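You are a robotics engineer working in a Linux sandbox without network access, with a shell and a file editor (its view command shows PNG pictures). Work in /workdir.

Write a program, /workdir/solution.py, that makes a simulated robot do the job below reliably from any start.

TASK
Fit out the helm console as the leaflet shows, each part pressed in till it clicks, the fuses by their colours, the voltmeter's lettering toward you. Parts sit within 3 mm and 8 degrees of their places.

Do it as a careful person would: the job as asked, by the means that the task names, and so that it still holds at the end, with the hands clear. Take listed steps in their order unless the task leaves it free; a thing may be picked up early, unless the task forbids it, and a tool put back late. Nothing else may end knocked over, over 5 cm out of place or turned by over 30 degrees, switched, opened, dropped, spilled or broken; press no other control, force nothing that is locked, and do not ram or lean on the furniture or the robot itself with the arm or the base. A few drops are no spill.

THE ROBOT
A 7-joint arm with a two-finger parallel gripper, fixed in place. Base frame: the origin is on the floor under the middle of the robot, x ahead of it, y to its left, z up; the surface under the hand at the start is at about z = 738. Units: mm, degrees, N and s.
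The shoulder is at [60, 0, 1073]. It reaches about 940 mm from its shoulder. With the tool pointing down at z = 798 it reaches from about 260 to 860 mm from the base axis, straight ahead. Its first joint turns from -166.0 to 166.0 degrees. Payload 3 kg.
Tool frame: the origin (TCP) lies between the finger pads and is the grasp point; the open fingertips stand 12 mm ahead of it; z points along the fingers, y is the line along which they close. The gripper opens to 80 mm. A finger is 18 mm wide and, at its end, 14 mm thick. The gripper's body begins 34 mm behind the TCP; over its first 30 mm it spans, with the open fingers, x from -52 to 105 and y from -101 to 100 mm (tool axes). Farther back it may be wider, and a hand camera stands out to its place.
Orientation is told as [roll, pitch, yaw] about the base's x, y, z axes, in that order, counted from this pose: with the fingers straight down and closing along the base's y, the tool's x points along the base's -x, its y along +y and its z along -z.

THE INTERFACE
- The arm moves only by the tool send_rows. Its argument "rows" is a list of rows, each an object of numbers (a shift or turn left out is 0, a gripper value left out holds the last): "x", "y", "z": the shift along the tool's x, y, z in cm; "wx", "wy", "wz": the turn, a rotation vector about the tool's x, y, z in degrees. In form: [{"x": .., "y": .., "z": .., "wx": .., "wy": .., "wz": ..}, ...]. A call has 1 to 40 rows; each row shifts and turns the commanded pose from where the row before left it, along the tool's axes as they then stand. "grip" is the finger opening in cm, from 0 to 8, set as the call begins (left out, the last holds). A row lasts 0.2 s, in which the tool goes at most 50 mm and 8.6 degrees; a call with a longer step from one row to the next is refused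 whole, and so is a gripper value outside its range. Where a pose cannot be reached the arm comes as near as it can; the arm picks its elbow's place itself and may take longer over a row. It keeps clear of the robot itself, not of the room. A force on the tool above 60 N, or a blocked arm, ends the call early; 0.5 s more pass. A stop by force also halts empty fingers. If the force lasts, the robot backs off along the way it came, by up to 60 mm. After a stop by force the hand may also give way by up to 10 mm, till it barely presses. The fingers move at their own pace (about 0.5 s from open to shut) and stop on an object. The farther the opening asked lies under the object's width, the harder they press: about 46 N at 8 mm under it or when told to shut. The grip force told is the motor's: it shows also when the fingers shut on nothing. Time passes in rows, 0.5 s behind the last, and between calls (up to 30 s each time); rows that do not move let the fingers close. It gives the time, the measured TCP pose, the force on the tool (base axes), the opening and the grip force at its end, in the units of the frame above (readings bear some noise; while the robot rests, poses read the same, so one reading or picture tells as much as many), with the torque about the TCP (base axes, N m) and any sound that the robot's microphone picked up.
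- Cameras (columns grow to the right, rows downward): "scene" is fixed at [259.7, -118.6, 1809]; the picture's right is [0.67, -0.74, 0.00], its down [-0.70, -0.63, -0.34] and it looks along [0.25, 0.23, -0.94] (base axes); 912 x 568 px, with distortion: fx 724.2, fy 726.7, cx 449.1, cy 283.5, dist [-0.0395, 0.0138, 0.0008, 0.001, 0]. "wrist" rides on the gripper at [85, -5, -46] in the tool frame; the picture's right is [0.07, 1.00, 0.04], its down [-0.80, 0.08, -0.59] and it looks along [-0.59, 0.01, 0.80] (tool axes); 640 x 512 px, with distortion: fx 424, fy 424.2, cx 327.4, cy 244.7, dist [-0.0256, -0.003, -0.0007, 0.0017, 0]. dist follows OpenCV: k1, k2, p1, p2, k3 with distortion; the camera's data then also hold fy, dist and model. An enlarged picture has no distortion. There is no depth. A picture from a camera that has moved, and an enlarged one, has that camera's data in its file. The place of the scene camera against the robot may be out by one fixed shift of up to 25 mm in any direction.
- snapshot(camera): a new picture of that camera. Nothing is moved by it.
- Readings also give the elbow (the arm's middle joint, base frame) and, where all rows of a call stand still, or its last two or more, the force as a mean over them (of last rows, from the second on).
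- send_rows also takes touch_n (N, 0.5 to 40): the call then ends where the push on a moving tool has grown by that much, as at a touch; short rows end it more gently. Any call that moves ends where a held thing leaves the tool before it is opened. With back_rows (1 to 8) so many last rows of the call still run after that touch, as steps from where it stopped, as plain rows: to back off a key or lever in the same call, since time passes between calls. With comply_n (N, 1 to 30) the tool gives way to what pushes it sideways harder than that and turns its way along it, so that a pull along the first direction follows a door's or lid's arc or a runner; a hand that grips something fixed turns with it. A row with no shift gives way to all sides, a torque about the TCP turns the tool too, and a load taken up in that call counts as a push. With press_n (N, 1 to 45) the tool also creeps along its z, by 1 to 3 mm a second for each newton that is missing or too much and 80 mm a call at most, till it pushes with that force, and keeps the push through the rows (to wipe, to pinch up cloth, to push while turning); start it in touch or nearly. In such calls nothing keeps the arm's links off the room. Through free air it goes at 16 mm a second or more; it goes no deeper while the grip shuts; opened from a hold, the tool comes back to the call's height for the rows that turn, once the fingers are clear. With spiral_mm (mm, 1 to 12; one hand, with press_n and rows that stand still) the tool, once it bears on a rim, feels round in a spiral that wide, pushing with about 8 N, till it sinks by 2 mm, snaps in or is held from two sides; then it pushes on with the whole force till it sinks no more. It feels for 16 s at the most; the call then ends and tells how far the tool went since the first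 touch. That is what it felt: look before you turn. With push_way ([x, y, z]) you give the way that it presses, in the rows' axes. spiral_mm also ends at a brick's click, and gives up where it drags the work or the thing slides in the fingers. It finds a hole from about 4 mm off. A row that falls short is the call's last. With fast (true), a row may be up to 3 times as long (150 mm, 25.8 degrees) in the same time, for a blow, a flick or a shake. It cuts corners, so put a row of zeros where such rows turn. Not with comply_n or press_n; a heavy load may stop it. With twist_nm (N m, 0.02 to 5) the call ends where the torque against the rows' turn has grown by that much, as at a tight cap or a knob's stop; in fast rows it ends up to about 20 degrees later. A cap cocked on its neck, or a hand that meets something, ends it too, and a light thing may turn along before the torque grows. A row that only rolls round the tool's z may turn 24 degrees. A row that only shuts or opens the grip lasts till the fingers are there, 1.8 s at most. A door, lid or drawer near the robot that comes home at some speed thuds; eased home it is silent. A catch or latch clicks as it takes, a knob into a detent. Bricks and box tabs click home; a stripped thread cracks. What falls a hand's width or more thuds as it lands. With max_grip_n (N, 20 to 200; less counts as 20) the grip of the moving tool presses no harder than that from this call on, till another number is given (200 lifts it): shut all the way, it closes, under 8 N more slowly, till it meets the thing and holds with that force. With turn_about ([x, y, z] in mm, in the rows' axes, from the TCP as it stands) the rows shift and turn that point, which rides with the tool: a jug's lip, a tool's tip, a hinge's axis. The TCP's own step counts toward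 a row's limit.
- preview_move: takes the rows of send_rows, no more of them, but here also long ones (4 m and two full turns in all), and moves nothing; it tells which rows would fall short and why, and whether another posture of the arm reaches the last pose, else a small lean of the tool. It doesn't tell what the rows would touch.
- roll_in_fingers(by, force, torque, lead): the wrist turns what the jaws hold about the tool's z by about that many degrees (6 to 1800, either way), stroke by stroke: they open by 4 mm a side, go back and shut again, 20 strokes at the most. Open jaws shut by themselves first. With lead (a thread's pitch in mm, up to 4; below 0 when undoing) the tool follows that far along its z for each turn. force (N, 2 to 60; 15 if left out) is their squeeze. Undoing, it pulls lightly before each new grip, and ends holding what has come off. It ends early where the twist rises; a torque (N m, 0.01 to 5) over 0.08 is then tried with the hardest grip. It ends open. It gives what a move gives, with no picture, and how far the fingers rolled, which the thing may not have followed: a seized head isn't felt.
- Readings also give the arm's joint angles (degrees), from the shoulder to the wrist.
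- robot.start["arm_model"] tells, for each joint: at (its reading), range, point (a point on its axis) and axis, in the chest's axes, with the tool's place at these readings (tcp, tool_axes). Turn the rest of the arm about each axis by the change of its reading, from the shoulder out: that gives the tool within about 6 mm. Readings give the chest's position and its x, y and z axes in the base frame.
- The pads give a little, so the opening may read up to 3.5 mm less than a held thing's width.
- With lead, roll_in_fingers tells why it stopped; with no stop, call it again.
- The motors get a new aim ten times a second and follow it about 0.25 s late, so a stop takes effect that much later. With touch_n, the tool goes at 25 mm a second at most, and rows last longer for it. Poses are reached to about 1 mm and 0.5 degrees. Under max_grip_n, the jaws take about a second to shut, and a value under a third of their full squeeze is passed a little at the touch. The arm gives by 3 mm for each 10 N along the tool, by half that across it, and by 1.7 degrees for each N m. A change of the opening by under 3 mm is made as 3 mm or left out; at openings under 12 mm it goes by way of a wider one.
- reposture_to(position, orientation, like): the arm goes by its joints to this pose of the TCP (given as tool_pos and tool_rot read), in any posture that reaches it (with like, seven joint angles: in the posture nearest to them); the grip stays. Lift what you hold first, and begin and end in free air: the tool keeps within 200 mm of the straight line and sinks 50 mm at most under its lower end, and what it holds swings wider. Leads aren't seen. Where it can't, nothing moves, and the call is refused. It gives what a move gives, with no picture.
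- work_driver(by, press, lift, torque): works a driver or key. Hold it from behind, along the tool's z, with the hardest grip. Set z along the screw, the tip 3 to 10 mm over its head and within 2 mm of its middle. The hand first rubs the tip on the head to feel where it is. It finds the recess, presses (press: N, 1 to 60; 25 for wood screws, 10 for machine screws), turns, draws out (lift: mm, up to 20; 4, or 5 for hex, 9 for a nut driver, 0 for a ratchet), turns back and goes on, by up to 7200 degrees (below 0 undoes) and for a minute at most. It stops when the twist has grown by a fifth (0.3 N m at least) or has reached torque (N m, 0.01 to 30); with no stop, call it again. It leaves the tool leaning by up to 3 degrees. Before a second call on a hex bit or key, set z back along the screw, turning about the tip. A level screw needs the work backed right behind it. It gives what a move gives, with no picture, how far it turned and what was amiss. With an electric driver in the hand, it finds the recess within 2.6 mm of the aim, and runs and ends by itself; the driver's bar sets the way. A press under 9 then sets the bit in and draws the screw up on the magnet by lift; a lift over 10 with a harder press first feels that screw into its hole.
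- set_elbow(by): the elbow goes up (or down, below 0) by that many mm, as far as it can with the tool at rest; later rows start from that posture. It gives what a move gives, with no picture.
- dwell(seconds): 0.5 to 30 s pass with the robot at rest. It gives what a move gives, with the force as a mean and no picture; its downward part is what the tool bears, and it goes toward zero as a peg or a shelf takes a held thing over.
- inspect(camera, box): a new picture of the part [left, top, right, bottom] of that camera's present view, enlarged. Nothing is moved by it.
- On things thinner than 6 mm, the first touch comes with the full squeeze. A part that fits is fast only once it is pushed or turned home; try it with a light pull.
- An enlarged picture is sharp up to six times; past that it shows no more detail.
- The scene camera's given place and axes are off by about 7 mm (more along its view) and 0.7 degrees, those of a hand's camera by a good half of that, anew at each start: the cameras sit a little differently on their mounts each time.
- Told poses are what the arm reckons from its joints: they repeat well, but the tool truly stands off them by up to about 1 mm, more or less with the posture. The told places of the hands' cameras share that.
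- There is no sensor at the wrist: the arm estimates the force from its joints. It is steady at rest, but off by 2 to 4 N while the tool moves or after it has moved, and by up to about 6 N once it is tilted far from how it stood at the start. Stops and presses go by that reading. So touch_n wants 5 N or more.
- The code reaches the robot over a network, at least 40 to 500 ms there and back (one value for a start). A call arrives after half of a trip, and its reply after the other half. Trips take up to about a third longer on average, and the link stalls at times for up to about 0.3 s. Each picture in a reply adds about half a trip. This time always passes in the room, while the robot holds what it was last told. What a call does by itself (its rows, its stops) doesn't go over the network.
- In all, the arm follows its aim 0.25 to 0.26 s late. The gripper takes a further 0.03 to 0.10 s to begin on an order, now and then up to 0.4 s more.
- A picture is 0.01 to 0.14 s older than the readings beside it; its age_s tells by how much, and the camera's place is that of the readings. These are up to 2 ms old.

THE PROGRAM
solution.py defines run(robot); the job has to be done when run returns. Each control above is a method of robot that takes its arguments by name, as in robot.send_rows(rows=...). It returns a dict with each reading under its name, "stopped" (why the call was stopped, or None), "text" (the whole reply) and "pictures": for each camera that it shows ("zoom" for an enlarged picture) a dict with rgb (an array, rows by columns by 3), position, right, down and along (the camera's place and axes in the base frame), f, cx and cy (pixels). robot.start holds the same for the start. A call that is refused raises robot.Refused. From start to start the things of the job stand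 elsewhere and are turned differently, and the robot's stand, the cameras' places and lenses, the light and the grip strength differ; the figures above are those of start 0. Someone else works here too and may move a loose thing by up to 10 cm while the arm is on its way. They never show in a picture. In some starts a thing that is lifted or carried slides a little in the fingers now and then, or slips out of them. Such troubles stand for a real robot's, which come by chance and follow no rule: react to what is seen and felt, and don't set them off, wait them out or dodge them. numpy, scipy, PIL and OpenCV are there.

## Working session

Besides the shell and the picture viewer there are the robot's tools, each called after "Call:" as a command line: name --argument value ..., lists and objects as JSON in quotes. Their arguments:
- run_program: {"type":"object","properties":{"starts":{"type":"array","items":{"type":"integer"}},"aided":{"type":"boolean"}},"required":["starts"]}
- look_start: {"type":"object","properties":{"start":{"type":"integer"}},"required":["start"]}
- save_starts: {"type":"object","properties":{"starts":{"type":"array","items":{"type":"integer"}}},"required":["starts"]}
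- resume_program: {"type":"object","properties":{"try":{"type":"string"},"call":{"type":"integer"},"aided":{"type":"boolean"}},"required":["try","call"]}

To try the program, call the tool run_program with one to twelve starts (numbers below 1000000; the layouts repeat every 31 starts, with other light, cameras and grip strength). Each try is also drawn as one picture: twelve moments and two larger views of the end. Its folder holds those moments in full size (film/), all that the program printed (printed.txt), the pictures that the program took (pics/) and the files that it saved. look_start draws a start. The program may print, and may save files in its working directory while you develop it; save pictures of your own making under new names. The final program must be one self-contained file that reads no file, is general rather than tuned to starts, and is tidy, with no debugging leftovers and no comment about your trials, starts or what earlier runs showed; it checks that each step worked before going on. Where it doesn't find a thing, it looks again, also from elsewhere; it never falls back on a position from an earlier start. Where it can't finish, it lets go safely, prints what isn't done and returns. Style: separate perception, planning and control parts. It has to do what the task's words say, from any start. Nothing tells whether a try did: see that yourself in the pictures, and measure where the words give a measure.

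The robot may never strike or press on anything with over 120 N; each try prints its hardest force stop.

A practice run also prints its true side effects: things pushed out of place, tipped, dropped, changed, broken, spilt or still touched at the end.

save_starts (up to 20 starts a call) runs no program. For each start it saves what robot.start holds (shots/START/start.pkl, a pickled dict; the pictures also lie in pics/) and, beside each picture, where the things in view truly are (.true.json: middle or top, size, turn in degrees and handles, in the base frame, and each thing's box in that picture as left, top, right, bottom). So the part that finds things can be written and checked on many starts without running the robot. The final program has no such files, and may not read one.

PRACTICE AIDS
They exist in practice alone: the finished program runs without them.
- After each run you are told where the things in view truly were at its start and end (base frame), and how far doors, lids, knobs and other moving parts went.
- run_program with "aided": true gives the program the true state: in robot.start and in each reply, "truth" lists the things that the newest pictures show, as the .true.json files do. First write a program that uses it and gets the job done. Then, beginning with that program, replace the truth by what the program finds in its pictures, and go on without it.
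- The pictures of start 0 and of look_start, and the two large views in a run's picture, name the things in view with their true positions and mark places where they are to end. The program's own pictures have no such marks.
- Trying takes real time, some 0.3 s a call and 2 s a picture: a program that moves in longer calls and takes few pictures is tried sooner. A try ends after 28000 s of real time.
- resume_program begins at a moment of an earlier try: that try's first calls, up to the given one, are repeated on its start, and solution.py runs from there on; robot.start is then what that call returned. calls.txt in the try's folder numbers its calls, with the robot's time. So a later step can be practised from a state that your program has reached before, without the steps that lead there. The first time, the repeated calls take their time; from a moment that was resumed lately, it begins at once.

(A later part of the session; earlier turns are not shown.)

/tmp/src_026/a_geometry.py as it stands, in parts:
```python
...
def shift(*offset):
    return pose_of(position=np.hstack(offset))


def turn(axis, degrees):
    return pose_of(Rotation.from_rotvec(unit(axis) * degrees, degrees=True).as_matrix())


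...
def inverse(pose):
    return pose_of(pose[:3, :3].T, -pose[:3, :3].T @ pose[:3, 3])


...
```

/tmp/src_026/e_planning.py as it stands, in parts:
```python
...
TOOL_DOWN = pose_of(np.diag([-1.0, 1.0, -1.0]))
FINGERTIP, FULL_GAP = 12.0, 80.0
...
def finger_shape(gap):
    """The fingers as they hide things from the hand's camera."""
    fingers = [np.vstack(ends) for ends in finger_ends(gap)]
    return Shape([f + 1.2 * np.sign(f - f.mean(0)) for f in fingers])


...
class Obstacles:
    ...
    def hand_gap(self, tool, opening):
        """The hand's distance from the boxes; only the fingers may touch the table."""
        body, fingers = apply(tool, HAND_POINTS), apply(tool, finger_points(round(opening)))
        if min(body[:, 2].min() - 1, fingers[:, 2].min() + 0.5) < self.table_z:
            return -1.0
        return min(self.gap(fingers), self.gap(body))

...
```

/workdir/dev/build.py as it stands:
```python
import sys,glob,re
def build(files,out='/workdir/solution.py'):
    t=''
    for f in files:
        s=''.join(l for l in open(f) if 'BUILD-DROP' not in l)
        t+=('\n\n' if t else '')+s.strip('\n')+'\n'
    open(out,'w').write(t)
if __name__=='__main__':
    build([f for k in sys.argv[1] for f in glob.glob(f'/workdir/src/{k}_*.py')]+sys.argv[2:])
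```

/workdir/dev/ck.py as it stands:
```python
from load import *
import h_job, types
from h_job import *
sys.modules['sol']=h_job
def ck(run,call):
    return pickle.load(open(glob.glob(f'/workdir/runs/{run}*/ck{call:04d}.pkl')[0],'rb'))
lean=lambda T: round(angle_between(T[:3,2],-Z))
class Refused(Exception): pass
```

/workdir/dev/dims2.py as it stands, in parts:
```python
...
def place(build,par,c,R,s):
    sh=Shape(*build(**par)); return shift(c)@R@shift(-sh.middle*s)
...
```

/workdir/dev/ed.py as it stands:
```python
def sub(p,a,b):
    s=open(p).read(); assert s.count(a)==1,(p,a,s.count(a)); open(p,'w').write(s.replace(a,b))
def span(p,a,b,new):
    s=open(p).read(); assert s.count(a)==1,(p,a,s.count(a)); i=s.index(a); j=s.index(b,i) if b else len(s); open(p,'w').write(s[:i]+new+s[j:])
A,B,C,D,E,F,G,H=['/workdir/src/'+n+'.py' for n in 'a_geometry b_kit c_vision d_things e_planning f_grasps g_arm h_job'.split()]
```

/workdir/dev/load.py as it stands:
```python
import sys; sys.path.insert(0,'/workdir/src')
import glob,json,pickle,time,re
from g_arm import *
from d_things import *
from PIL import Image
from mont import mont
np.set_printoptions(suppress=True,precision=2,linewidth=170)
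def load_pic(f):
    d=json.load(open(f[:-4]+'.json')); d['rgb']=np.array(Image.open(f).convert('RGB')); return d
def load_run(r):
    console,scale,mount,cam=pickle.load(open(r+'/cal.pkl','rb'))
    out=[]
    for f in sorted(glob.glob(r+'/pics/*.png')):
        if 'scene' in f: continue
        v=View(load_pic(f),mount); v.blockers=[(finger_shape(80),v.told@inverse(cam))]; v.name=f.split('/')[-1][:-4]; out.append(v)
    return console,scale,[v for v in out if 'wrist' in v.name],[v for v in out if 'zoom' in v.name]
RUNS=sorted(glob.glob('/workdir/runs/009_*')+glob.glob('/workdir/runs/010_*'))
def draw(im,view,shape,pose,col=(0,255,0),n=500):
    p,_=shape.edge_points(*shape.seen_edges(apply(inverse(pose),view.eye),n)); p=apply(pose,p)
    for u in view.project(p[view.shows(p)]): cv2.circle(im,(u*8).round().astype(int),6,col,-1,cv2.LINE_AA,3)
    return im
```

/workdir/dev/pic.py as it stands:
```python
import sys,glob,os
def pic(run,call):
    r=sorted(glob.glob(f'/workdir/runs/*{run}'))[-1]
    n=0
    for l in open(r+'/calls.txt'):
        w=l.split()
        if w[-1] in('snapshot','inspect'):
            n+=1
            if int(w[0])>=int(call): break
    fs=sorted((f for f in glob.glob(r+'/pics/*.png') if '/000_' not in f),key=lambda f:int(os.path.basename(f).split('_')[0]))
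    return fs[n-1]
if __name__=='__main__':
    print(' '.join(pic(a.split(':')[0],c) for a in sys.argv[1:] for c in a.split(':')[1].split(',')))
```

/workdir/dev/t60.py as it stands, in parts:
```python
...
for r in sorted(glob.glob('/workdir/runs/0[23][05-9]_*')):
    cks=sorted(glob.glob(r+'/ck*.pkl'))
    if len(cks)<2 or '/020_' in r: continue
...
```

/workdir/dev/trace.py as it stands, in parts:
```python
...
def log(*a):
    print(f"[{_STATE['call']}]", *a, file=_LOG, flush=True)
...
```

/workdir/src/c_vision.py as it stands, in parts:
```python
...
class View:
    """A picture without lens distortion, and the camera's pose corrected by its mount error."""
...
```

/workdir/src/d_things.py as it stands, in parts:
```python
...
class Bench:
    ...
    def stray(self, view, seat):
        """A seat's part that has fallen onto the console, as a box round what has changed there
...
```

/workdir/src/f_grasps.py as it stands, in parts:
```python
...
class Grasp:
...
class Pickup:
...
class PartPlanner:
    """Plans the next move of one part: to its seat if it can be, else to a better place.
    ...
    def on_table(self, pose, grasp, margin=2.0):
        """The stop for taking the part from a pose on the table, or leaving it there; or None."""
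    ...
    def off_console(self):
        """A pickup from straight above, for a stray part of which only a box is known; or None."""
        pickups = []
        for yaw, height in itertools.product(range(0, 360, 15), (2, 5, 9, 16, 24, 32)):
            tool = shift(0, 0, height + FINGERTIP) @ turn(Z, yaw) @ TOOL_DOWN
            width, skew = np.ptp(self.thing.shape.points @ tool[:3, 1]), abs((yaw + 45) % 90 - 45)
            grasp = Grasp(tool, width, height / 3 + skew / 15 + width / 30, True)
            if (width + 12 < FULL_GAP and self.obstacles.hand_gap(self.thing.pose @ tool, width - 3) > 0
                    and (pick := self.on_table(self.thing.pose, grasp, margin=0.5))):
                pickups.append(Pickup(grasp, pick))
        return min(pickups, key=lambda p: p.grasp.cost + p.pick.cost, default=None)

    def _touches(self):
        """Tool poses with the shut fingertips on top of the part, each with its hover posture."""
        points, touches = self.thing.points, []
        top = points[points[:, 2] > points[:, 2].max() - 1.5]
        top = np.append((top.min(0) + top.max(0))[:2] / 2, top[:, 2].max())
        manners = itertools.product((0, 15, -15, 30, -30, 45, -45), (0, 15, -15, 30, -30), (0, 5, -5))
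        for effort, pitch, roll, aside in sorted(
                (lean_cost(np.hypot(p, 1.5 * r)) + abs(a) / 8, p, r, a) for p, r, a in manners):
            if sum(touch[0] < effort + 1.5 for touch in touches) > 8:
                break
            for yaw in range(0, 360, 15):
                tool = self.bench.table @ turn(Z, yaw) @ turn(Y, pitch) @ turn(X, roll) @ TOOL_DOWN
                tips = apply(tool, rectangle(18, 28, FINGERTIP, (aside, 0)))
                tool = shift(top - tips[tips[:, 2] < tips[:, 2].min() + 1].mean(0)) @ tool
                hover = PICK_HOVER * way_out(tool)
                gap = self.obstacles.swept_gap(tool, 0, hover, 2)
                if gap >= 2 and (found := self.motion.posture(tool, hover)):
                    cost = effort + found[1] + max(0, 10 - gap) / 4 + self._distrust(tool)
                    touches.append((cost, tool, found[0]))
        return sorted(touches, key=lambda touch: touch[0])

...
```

View /tmp/m.png

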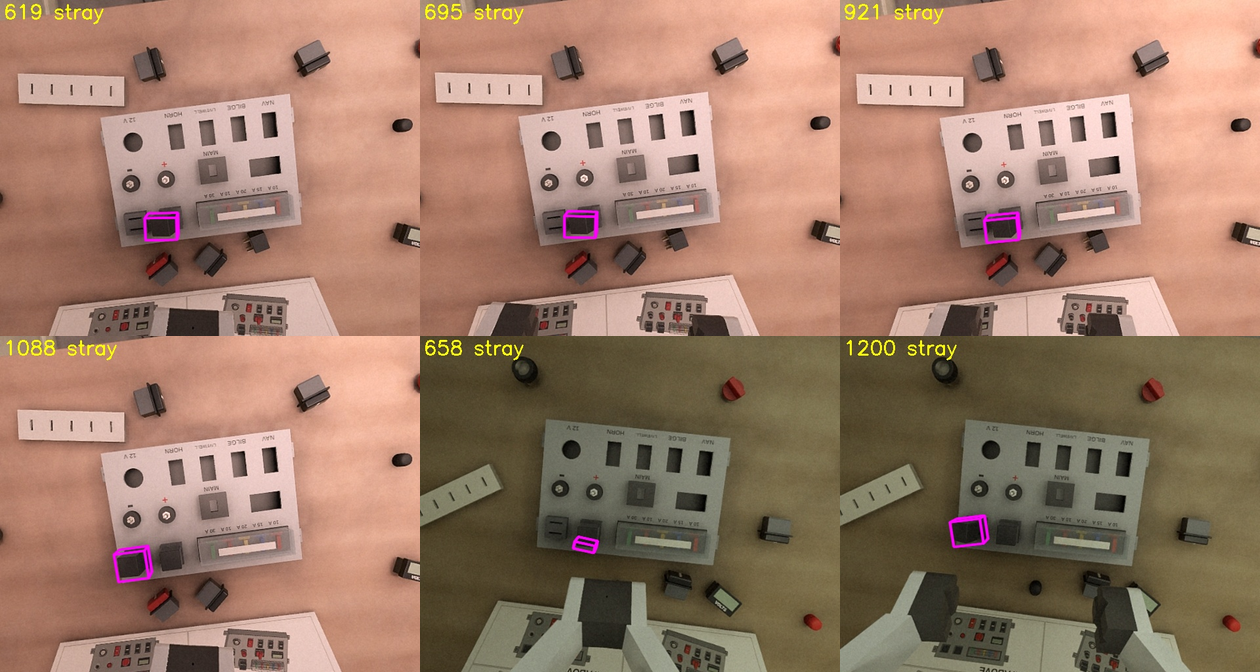

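```bash
cd /workdir; W=130 dev/lg 030_start185 772 778;  W=130 dev/lg 030_start185 848 853; grep -E "STRAY|PLUCK|DROP|SEAT" runs/030_start185/log.txt | awk -F'[][]' '$2>1340 && $2<2130' | sed 's/  */ /g; s/array//g; s/np.float64//g' | cut -c1-80;  W=130 dev/lg 030_start185 1403 1409; W=130 dev/lg 030_start183 819 840 | grep -v ADD
```

```text
[772] send {'grip': 3.74} [724.9 -60.7 1097.6] F [-0.4 0.3 0.7] gap 37.4 
[773] repo [768.8 -113.8 872.3] F [-0.7 0.6 1.1] gap 37.4 
[774] send {'touch_n': 8} [768.3 -113.6 837.4] F [-1. 0.2 1.8] gap 37.4 
[775] send {'touch_n': 6} [768.3 -113.7 837.3] F [-1.7 -0.1 2.2] gap 37.4 @ 4: touch 
[776] send {'grip': 0.0} [768.3 -113.7 837.3] F [-1.1 0.1 0.6] gap 0.0 
[777] send {'grip': 3.74} [768.3 -113.7 837.4] F [-1.2 0.4 1.9] gap 37.0 
[778] send [768.6 -113. 901.5] F [-0.5 -0.4 0.1] gap 37.0 
[778] SETBACK the stray part did not come
[778] SCAN [67.6 66.2 13.6] ()
[848] repo [768.4 -114.2 872.5] F [-2.5 0.1 0.6] gap 37.0 
[849] send {'touch_n': 8} [768.3 -114.3 837.3] F [-0.2 -0.2 1.1] gap 37.0 
[850] send {'touch_n': 6} [768.5 -114.4 836.9] F [0.3 0.1 0.8] gap 37.0 @ 4: touch 
[851] send {'grip': 0.0} [768.5 -114.4 836.9] F [0. 0.1 0.4] gap 0.0 
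[852] send {'grip': 3.77} [768.5 -114.4 836.9] F [0.1 0. 0.3] gap 38.0 
[853] send [767.4 -114.2 900.7] F [-1.1 -0.3 1.2] gap 38.0 
[853] SETBACK the stray part did not come
[853] SCAN [68.1 65.9 13.6] ()
[1402] STRAY (([109.9, 67.4, 13.6]), ([33. , 42. , 54.2]))
[1402] PLUCK (33, (16.0), (6.4), (1.4)) 1.1
[1479] STRAY (([102.4, 68.9, 13.6]), ([53. , 36. , 54.2]))
[1479] PLUCK (58, (2.0), (4.6), (2.0)) 1.4
[1558] STRAY (([102.4, 69.4, 13.6]), ([37. , 53. , 54.2]))
[1558] PLUCK (37, (16.0), (6.6), (1.4)) 1.1
[1637] STRAY (([108.4, 69.4, 13.6]), ([37. , 41. , 54.2]))
[1637] PLUCK (54, (2.0), (4.5), (5.0)) 1.2
[1716] STRAY (([101.4, 70.9, 13.6]), ([42. , 53. , 54.2]))
[1716] PLUCK (63, (2.0), (4.8), (5.0)) 1.3
[1795] STRAY (([102.4, 69.9, 13.6]), ([36. , 53. , 54.2]))
[1795] PLUCK (64, (2.0), (4.8), (5.0)) 1.3
[1874] STRAY (([102.4, 69.4, 13.6]), ([37. , 53. , 54.2]))
[1874] PLUCK (59, (2.0), (4.6), (5.1)) 1.0
[1953] STRAY (([102.2, 71.4, 13.6]), ([39.6, 54.3, 54.2]))
[1953] PLUCK (67, (16.0), (9.6), (0.0)) 1.1
[2032] STRAY (([102.4, 68.4, 13.6]), ([37. , 53. , 54.2]))
[2032] PLUCK (59, (16.0), (9.3), (0.7)) 1.5
[2111] STRAY (([102.4, 69.9, 13.6]), ([36. , 53. , 54.2]))
[2111] PLUCK (58, (16.0), (9.3), (1.0)) 0.8
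[2119] SEAT black relay False
[1403] send {'grip': 4.0} [725.6 -61.6 1098.] F [-2.5 1.2 0.7] gap 39.7 
[1404] repo [772.4 -156. 871.7] F [-0.7 0.5 1.1] gap 39.7 
[1405] send {'touch_n': 8} [772.1 -155.8 837.3] F [-1.6 -0.6 2.1] gap 39.7 
[1406] send {'touch_n': 6} [772.1 -155.5 837.] F [-2. -0.5 3.3] gap 39.9 @ 4: touch 
[1407] send {'grip': 0.0} [772. -155.7 837.3] F [-2.3 -1.5 2.6] gap 0.0 
[1408] send {'grip': 4.0} [771.9 -155.6 836.3] F [-2.3 -1. 2.3] gap 40.1 
[1409] send [771.5 -156.2 901.1] F [-1.8 1. 1.9] gap 40.1 
[1409] SETBACK the stray part did not come
[1409] SCAN [109.9 67.4 13.6] ()
[819] send [556.1 155.2 879.9] F [-0.6 -0.8 0.3] gap 0.0 
[819] SCAN [274.8 -81.5 58.5] ()
[820] repo [599.8 157. 949.7] F [-0.1 0. 1.1] gap 0.0 
[822] SCAN [289. -103. -37.6] ()
[823] repo [593.1 131. 949.8] F [0.1 -0.8 0.7] gap 0.0 
[824] PLAN black relay [-342.6 -180. -24.7] up [-1. 0. -0.] (True, 'w', 26, 'lean', 34, 56, 'cost', ([1.1, 0.6, 2.2, 3.9]), 'proud
[824] PLAN black relay [446.9 -90.4 -24.1] up [-1. 0. 0.] (False, 'w', 26, 'lean', 20, 20, 'cost', ([1.3, 1.3, 0. , 7.9]), 'proud'
[824] BEGIN take
[825] send {'grip': 3.82} [593.1 131. 949.7] F [0. -0.5 0.6] gap 38.0 
[826] repo [561.9 122.7 994.1] F [0.5 -0.3 0.4] gap 38.0 
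[827] repo [309.9 533. 832.2] F [0. -0.8 0.5] gap 38.0 
[828] repo [158.9 568.7 798.7] F [0.5 0.5 0.] gap 38.0 
[829] repo [100.2 553.2 800.2] F [0.7 0.5 0.4] gap 38.0 
[829] SETBACK the robot refused a move
[829] SCAN [-342.6 -180. -24.7] ()
[830] repo [-15.7 623. 823.6] F [0.4 -0.5 1.] gap 38.0 
[831] repo [83.3 591.7 949.5] F [-1.5 -1.3 0.1] gap 38.0 
[833] PLAN black relay [446.9 -90.4 -24.1] up [-1. 0. 0.] (False, 'w', 26, 'lean', 20, 20, 'cost', ([1.3, 1.3, 0. , 7.9]), 'proud'
[833] PLAN black relay [-342.4 -179.9 -24.7] up [-1. 0. -0.] (True, 'w', 26, 'lean', 34, 56, 'cost', ([1.1, 0.9, 2.2, 4.2]), 'prou
[833] BEGIN take
[834] send {'grip': 3.82} [83.2 591.8 949.5] F [-1.3 -1.4 0.1] gap 38.0 
[835] repo [80.4 528. 1039.9] F [-0.2 -1. -0.2] gap 38.0 
[836] repo [31.9 553.6 829.6] F [0.7 0.1 0.3] gap 38.0 
[837] repo [34.1 549.4 806.2] F [-1.4 -0.3 0.4] gap 38.0 
[837] SETBACK the robot refused a move
[837] SCAN [-342.4 -179.9 -24.7] ()
[838] repo [83.5 591.5 950.2] F [-0.7 -1.6 -1.] gap 38.0 
[840] PLAN black relay [446.9 -90.4 -24.1] up [-1. 0. 0.] (False, 'w', 26, 'lean', 20, 20, 'cost', ([1.3, 1.3, 0. , 7.9]), 'proud'
[840] PLAN black relay [-342.4 -180. -24.7] up [-1. 0. -0.] (False, 'w', 26, 'lean', 0, 0, 'cost', ([0. , 0. , 0. , 4.8]), 'proud'
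[840] BEGIN take
```

```bash
cd /workdir; W=150 dev/lg 030_start175 392 660 | grep -E "PLAN|SETB|DROP|STRAY|PLUCK|fuse|BEGIN" | head -40;  W=150 dev/lg 030_start175 626 652 | grep -v "ADD\|SCAN"
```

```text
[392] HOME [431.2 475.3 808.3] red fuse lean 35 proud 2.4 entry 6.3
[392] DROP red fuse
[396] SETBACK the part slipped out of the fingers
[419] ADD white fuse card [225. 1.7 -32.6] 1.83 [0. -0. 1.]
[436] ADD white fuse card [224.8 1.1 -32.6] 1.98 [0. -0. 1.]
[477] STRAY (([-98. , 55.9, 2.6]), ([23. , 14. , 10.3]))
[477] PLUCK (23, np.float64(16.0), np.float64(6.1), np.float64(1.4)) 0.8
[477] BEGIN pluck
[483] BEGIN set_down
[494] ADD red fuse [-209.7 14.8 -29.5] 1.79 [0. 1. 0.]
[494] PLAN red fuse [-209.7 14.8 -29.5] up [0. 1. 0.] ('drag', 0, ([-29.9, -1.9, -0.])) 1.1 s
[494] BEGIN drag
[498] CONFIRM fuse True [-0.1 0.1 -0. -0. 0. -0.]
[501] CONFIRM fuse True [-0.2 -0. 0. 0. -0. 0.2]
[509] ADD red fuse [-227.7 -8. -29.5] 1.75 [0. 1. 0.]
[509] PLAN red fuse [-227.7 -8. -29.5] up [0. 1. 0.] ('drag', 0, ([29.9, 1.9, 0.])) 1.0 s
[509] BEGIN drag
[513] CONFIRM fuse True [0. 0.2 0. 0. 0. 0.]
[516] CONFIRM fuse True [0.3 -0.2 0. 0. 0. -0.2]
[524] ADD red fuse [-203.4 18.1 -29.5] 1.78 [-0. 1. 0.]
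[524] PLAN red fuse [-203.4 18.1 -29.5] up [-0. 1. 0.] ('drag', 0, ([-29.8, 3.4, -0.])) 0.9 s
[524] BEGIN drag
[528] CONFIRM fuse True [-0.2 0.3 -0. -0. 0. -0.1]
[531] CONFIRM fuse True [-0.2 -0.2 0. 0. -0. 0.]
[539] ADD red fuse [-222.5 0.7 -29.5] 1.72 [-0. 1. 0.]
[539] PLAN red fuse [-222.5 0.7 -29.5] up [-0. 1. 0.] ('drag', 0, ([29.8, -3.4, 0.])) 1.0 s
[539] BEGIN drag
[543] CONFIRM fuse True [0.3 -0.1 0. 0. 0. 0.1]
[546] CONFIRM fuse True [0.1 0.1 0. 0. 0. -0.]
[554] ADD red fuse [-185.1 29.7 -29.5] 1.79 [-0. 1. 0.]
[554] PLAN red fuse [-185.1 29.7 -29.5] up [-0. 1. 0.] ('drag', 0, ([-28.8, 8.5, -0.])) 1.0 s
[554] BEGIN drag
[558] CONFIRM fuse True [0.1 0. 0. 0. 0. 0.1]
[561] CONFIRM fuse True [-0.3 -0.3 -0. 0. 0. -1.8]
[569] ADD red fuse [-201. 20.4 -29.5] 1.77 [-0. 1. 0.]
[569] PLAN red fuse [-201. 20.4 -29.5] up [-0. 1. 0.] ('drag', 0, ([-29.8, 3.4, -0.])) 1.3 s
[569] BEGIN drag
[573] CONFIRM fuse True [-0.2 0.2 -0. -0. 0. -0.]
[576] CONFIRM fuse True [0.1 -0.1 0. 0. -0. 0.1]
[584] ADD red fuse [-221.8 1.9 -29.5] 1.75 [-0. 1. 0.]
[626] send [328.9 534.7 843.5] F [-0.5 -0.2 0.7] gap 0.0 
[627] repo [359. 568. 953.4] F [1. 0.2 -0.2] gap 0.0 
[629] END drag None
[629] PLAN red fuse [-157.4 41.5 -29.3] up [-0. 0. -1.] ('drag', 0, ([-28.8, 8.5, -0.])) 0.9 s
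[629] BEGIN drag
[630] send {'grip': 0.0} [359. 568. 953.3] F [1.1 0.2 -0.2] gap 0.0 
[631] repo [367.5 515.9 839.8] F [0.5 0.5 1.3] gap 0.0 
[633] CONFIRM fuse True [0.1 0.3 0. -0. 0. 0.]
[634] send {'touch_n': 8} [367.7 516.6 811.1] F [-0.2 0.1 2.5] gap 0.0 
[635] send {'touch_n': 7} [367.7 516.3 786.6] F [-0.6 -0.3 3.] gap 0.0 
[636] CONFIRM fuse True [0. -0. 0. 0. -0. 0.1]
[637] send {'touch_n': 6} [367.6 516.3 766.5] F [-0.5 0. 2.6] gap 0.0 
[638] send [367.6 515.9 830.8] F [-0.2 0. 0.7] gap 0.0 
[638] SETBACK the fingertips missed the part
[639] repo [398. 549.9 954.1] F [0. 0.2 -0.7] gap 0.0 
[641] PLAN red fuse [-175.3 80.6 -29.4] up [-0. 0. -1.] ('drag', 0, ([3.4, 29.8, 0.])) 1.1 s
[641] BEGIN drag
[642] send {'grip': 0.0} [397.9 549.9 953.7] F [-0.3 0.1 -0.2] gap 0.0 
[643] repo [383.5 555.7 840.4] F [0.9 0.3 0.4] gap 0.0 
[645] CONFIRM fuse True [-0. -0. 0. -0. 0. 0.]
[646] send {'touch_n': 8} [383.4 555.7 811.1] F [-0.1 -0.4 2.2] gap 0.0 
[647] send {'touch_n': 7} [383.5 556.1 786.4] F [-0.6 0.2 1.5] gap 0.0 
[648] CONFIRM fuse True [-0.2 -0. 0. 0. -0. 0.]
[649] send {'touch_n': 6} [383.3 555.6 766.5] F [-0.1 0.1 1.7] gap 0.0 
[650] send [383.2 555.7 831.9] F [-0.2 0.3 0.] gap 0.0 
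[650] SETBACK the fingertips missed the part
[651] repo [427.3 565.9 953.7] F [-0.2 1.4 0.1] gap 0.0 
```

```bash
cd /workdir/dev; python3 - <<'EOF'
from ed import *
span(F,"        pickups = []\n        for yaw, height","    def _touches(self):",'''        pickups, thickness = [], self.thing.shape.high[2]
        for yaw, height, spare in itertools.product(range(0, 360, 15), (2, 5, 9, 16, 24, 32), (0, 12)):
            tool = shift(0, 0, height + FINGERTIP) @ turn(Z, yaw) @ TOOL_DOWN
            width, skew = np.ptp(self.thing.shape.points @ tool[:3, 1]), abs((yaw + 45) % 90 - 45)
            snags = [self.obstacles.hand_gap(self.thing.pose @ tool, gap - 3) < 0
                     for gap in (width, thickness)]
            cost = height / 3 + skew / 15 + width / 30 - spare / 6 + snags[1] * thickness / 4
            grasp = Grasp(tool, width + spare, cost, True)
            if (grasp.width + 12 < FULL_GAP and not snags[0]
                    and (pick := self.on_table(self.thing.pose, grasp, margin=0.5))):
                pickups.append(Pickup(grasp, pick))
        return min(pickups, key=lambda p: p.grasp.cost + p.pick.cost, default=None)

''')
EOF
cat > t62.py <<'EOF'
from ck import *
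from pic import pic
import os
for r in sorted(glob.glob('/workdir/runs/030_*')):
    run=os.path.basename(r); cks=sorted(int(f[-8:-4]) for f in glob.glob(r+'/ck*.pkl')); L=open(r+'/log.txt').read().split('\n'); n=0; last=None
    for i,l in enumerate(L):
        if 'STRAY (' in l:
            c=int(l[1:l.index(']')]); k=max(x for x in cks if x<c)
            job,=ck(run,k); b=job.bench; fv=b.first_view; fv.smooth=cv2.GaussianBlur(fv.rgb.astype(np.float32),(0,0),0.9)
            name=next(x for x in L[i:] if 'SEAT' in x).split('SEAT ')[1].rsplit(' ',1)[0]
            seat=next(s for s in b.seats if str(s)==name and not s.part)
            if seat.place.tolist()==last: continue
            last=seat.place.tolist()
            v=View(load_pic(pic(run,c)),job.arm.mount); v.blockers=[(finger_shape(80),v.told@inverse(job.arm.told_camera))]
            t=b.stray(v,seat); t0=time.time(); p=PartPlanner(job.arm.model,b,t,seat).off_console()
            print(run,c,name,re.sub(r'np.float64|[()]','',L[i+1].split('PLUCK')[1])[:10],'->',p and (round(p.pick.opening),float(p.grasp.tool[2,3]-12)),round(time.time()-t0,1),'fail' if 'did not come' in ' '.join(L[i:i+14]) else '')
EOF
python3 t62.py
```

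```text
030_start175 477 red fuse  23, 16.0, -> (47, 16.0) 2.3 
030_start175 954 black voltmeter  54, 2.0,  -> (73, 2.0) 2.5 
030_start175 1153 black rocker  25, 2.0,  -> (44, 2.0) 2.5 
030_start181 607 red switch grip  41, 2.0,  -> (48, 16.0) 3.6 fail
030_start181 1060 black rocker  25, 2.0,  -> (63, 2.0) 4.1 
030_start182 237 red fuse  12, 2.0,  -> (31, 2.0) 2.0 
030_start182 859 red switch grip  27, 16.0, -> (46, 16.0) 3.3 
030_start182 997 black voltmeter  29, 2.0,  -> (67, 2.0) 3.8 
030_start182 1507 black outlet  32, 2.0,  -> (52, 2.0) 3.5 
030_start183 447 red fuse  23, 16.0, -> (47, 16.0) 2.3 
030_start183 658 black relay  10, 16.0, -> (29, 16.0) 3.0 fail
030_start183 1035 black relay  48, 2.0,  -> (55, 16.0) 2.5 fail
030_start183 1790 black voltmeter  36, 2.0,  -> (43, 2.0) 4.0 
030_start183 1929 red boot  26, 16.0, -> (45, 16.0) 3.1 
030_start183 2123 black rocker  32, 2.0,  -> (51, 2.0) 3.1 fail
030_start184 168 green fuse  9, 16.0,  -> (73, 2.0) 1.9 
030_start184 366 red fuse  18, 16.0, -> (74, 2.0) 2.0 
030_start184 951 red switch grip  21, 16.0, -> None 1.4 
030_start184 1089 black voltmeter  30, 2.0,  -> (71, 2.0) 3.7 
030_start184 1320 black rocker  51, 2.0,  -> (70, 2.0) 2.6 
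030_start184 1463 black rocker  24, 2.0,  -> (62, 2.0) 4.3 
030_start184 1697 red rocker  25, 2.0,  -> (64, 2.0) 4.5 
030_start184 1839 black outlet  37, 2.0,  -> (56, 2.0) 3.3 
030_start185 156 green fuse  10, 16.0, -> (42, 16.0) 1.9 
030_start185 619 black relay  49, 2.0,  -> (55, 16.0) 2.9 fail
030_start185 1088 black relay  49, 2.0,  -> (63, 16.0) 2.9 fail
030_start185 2247 black voltmeter  50, 16.0, -> (59, 16.0) 2.3 
030_start185 2580 black rocker  25, 2.0,  -> (62, 2.0) 4.1 
030_start185 2846 red rocker  25, 2.0,  -> (63, 2.0) 5.2 
030_start185 2987 black outlet  34, 2.0,  -> (54, 2.0) 4.4 
```

```bash
cd /workdir; python3 dev/build.py abcdefgh dev/trace.py; python3 -c "import ast;ast.parse(open('solution.py').read())"; grep -c INJECT solution.py; df -h /workdir | tail -1; du -sh runs
```

```text
0
/dev/vda        252G  8.0G   74G  10% /
6.4G	runs
```

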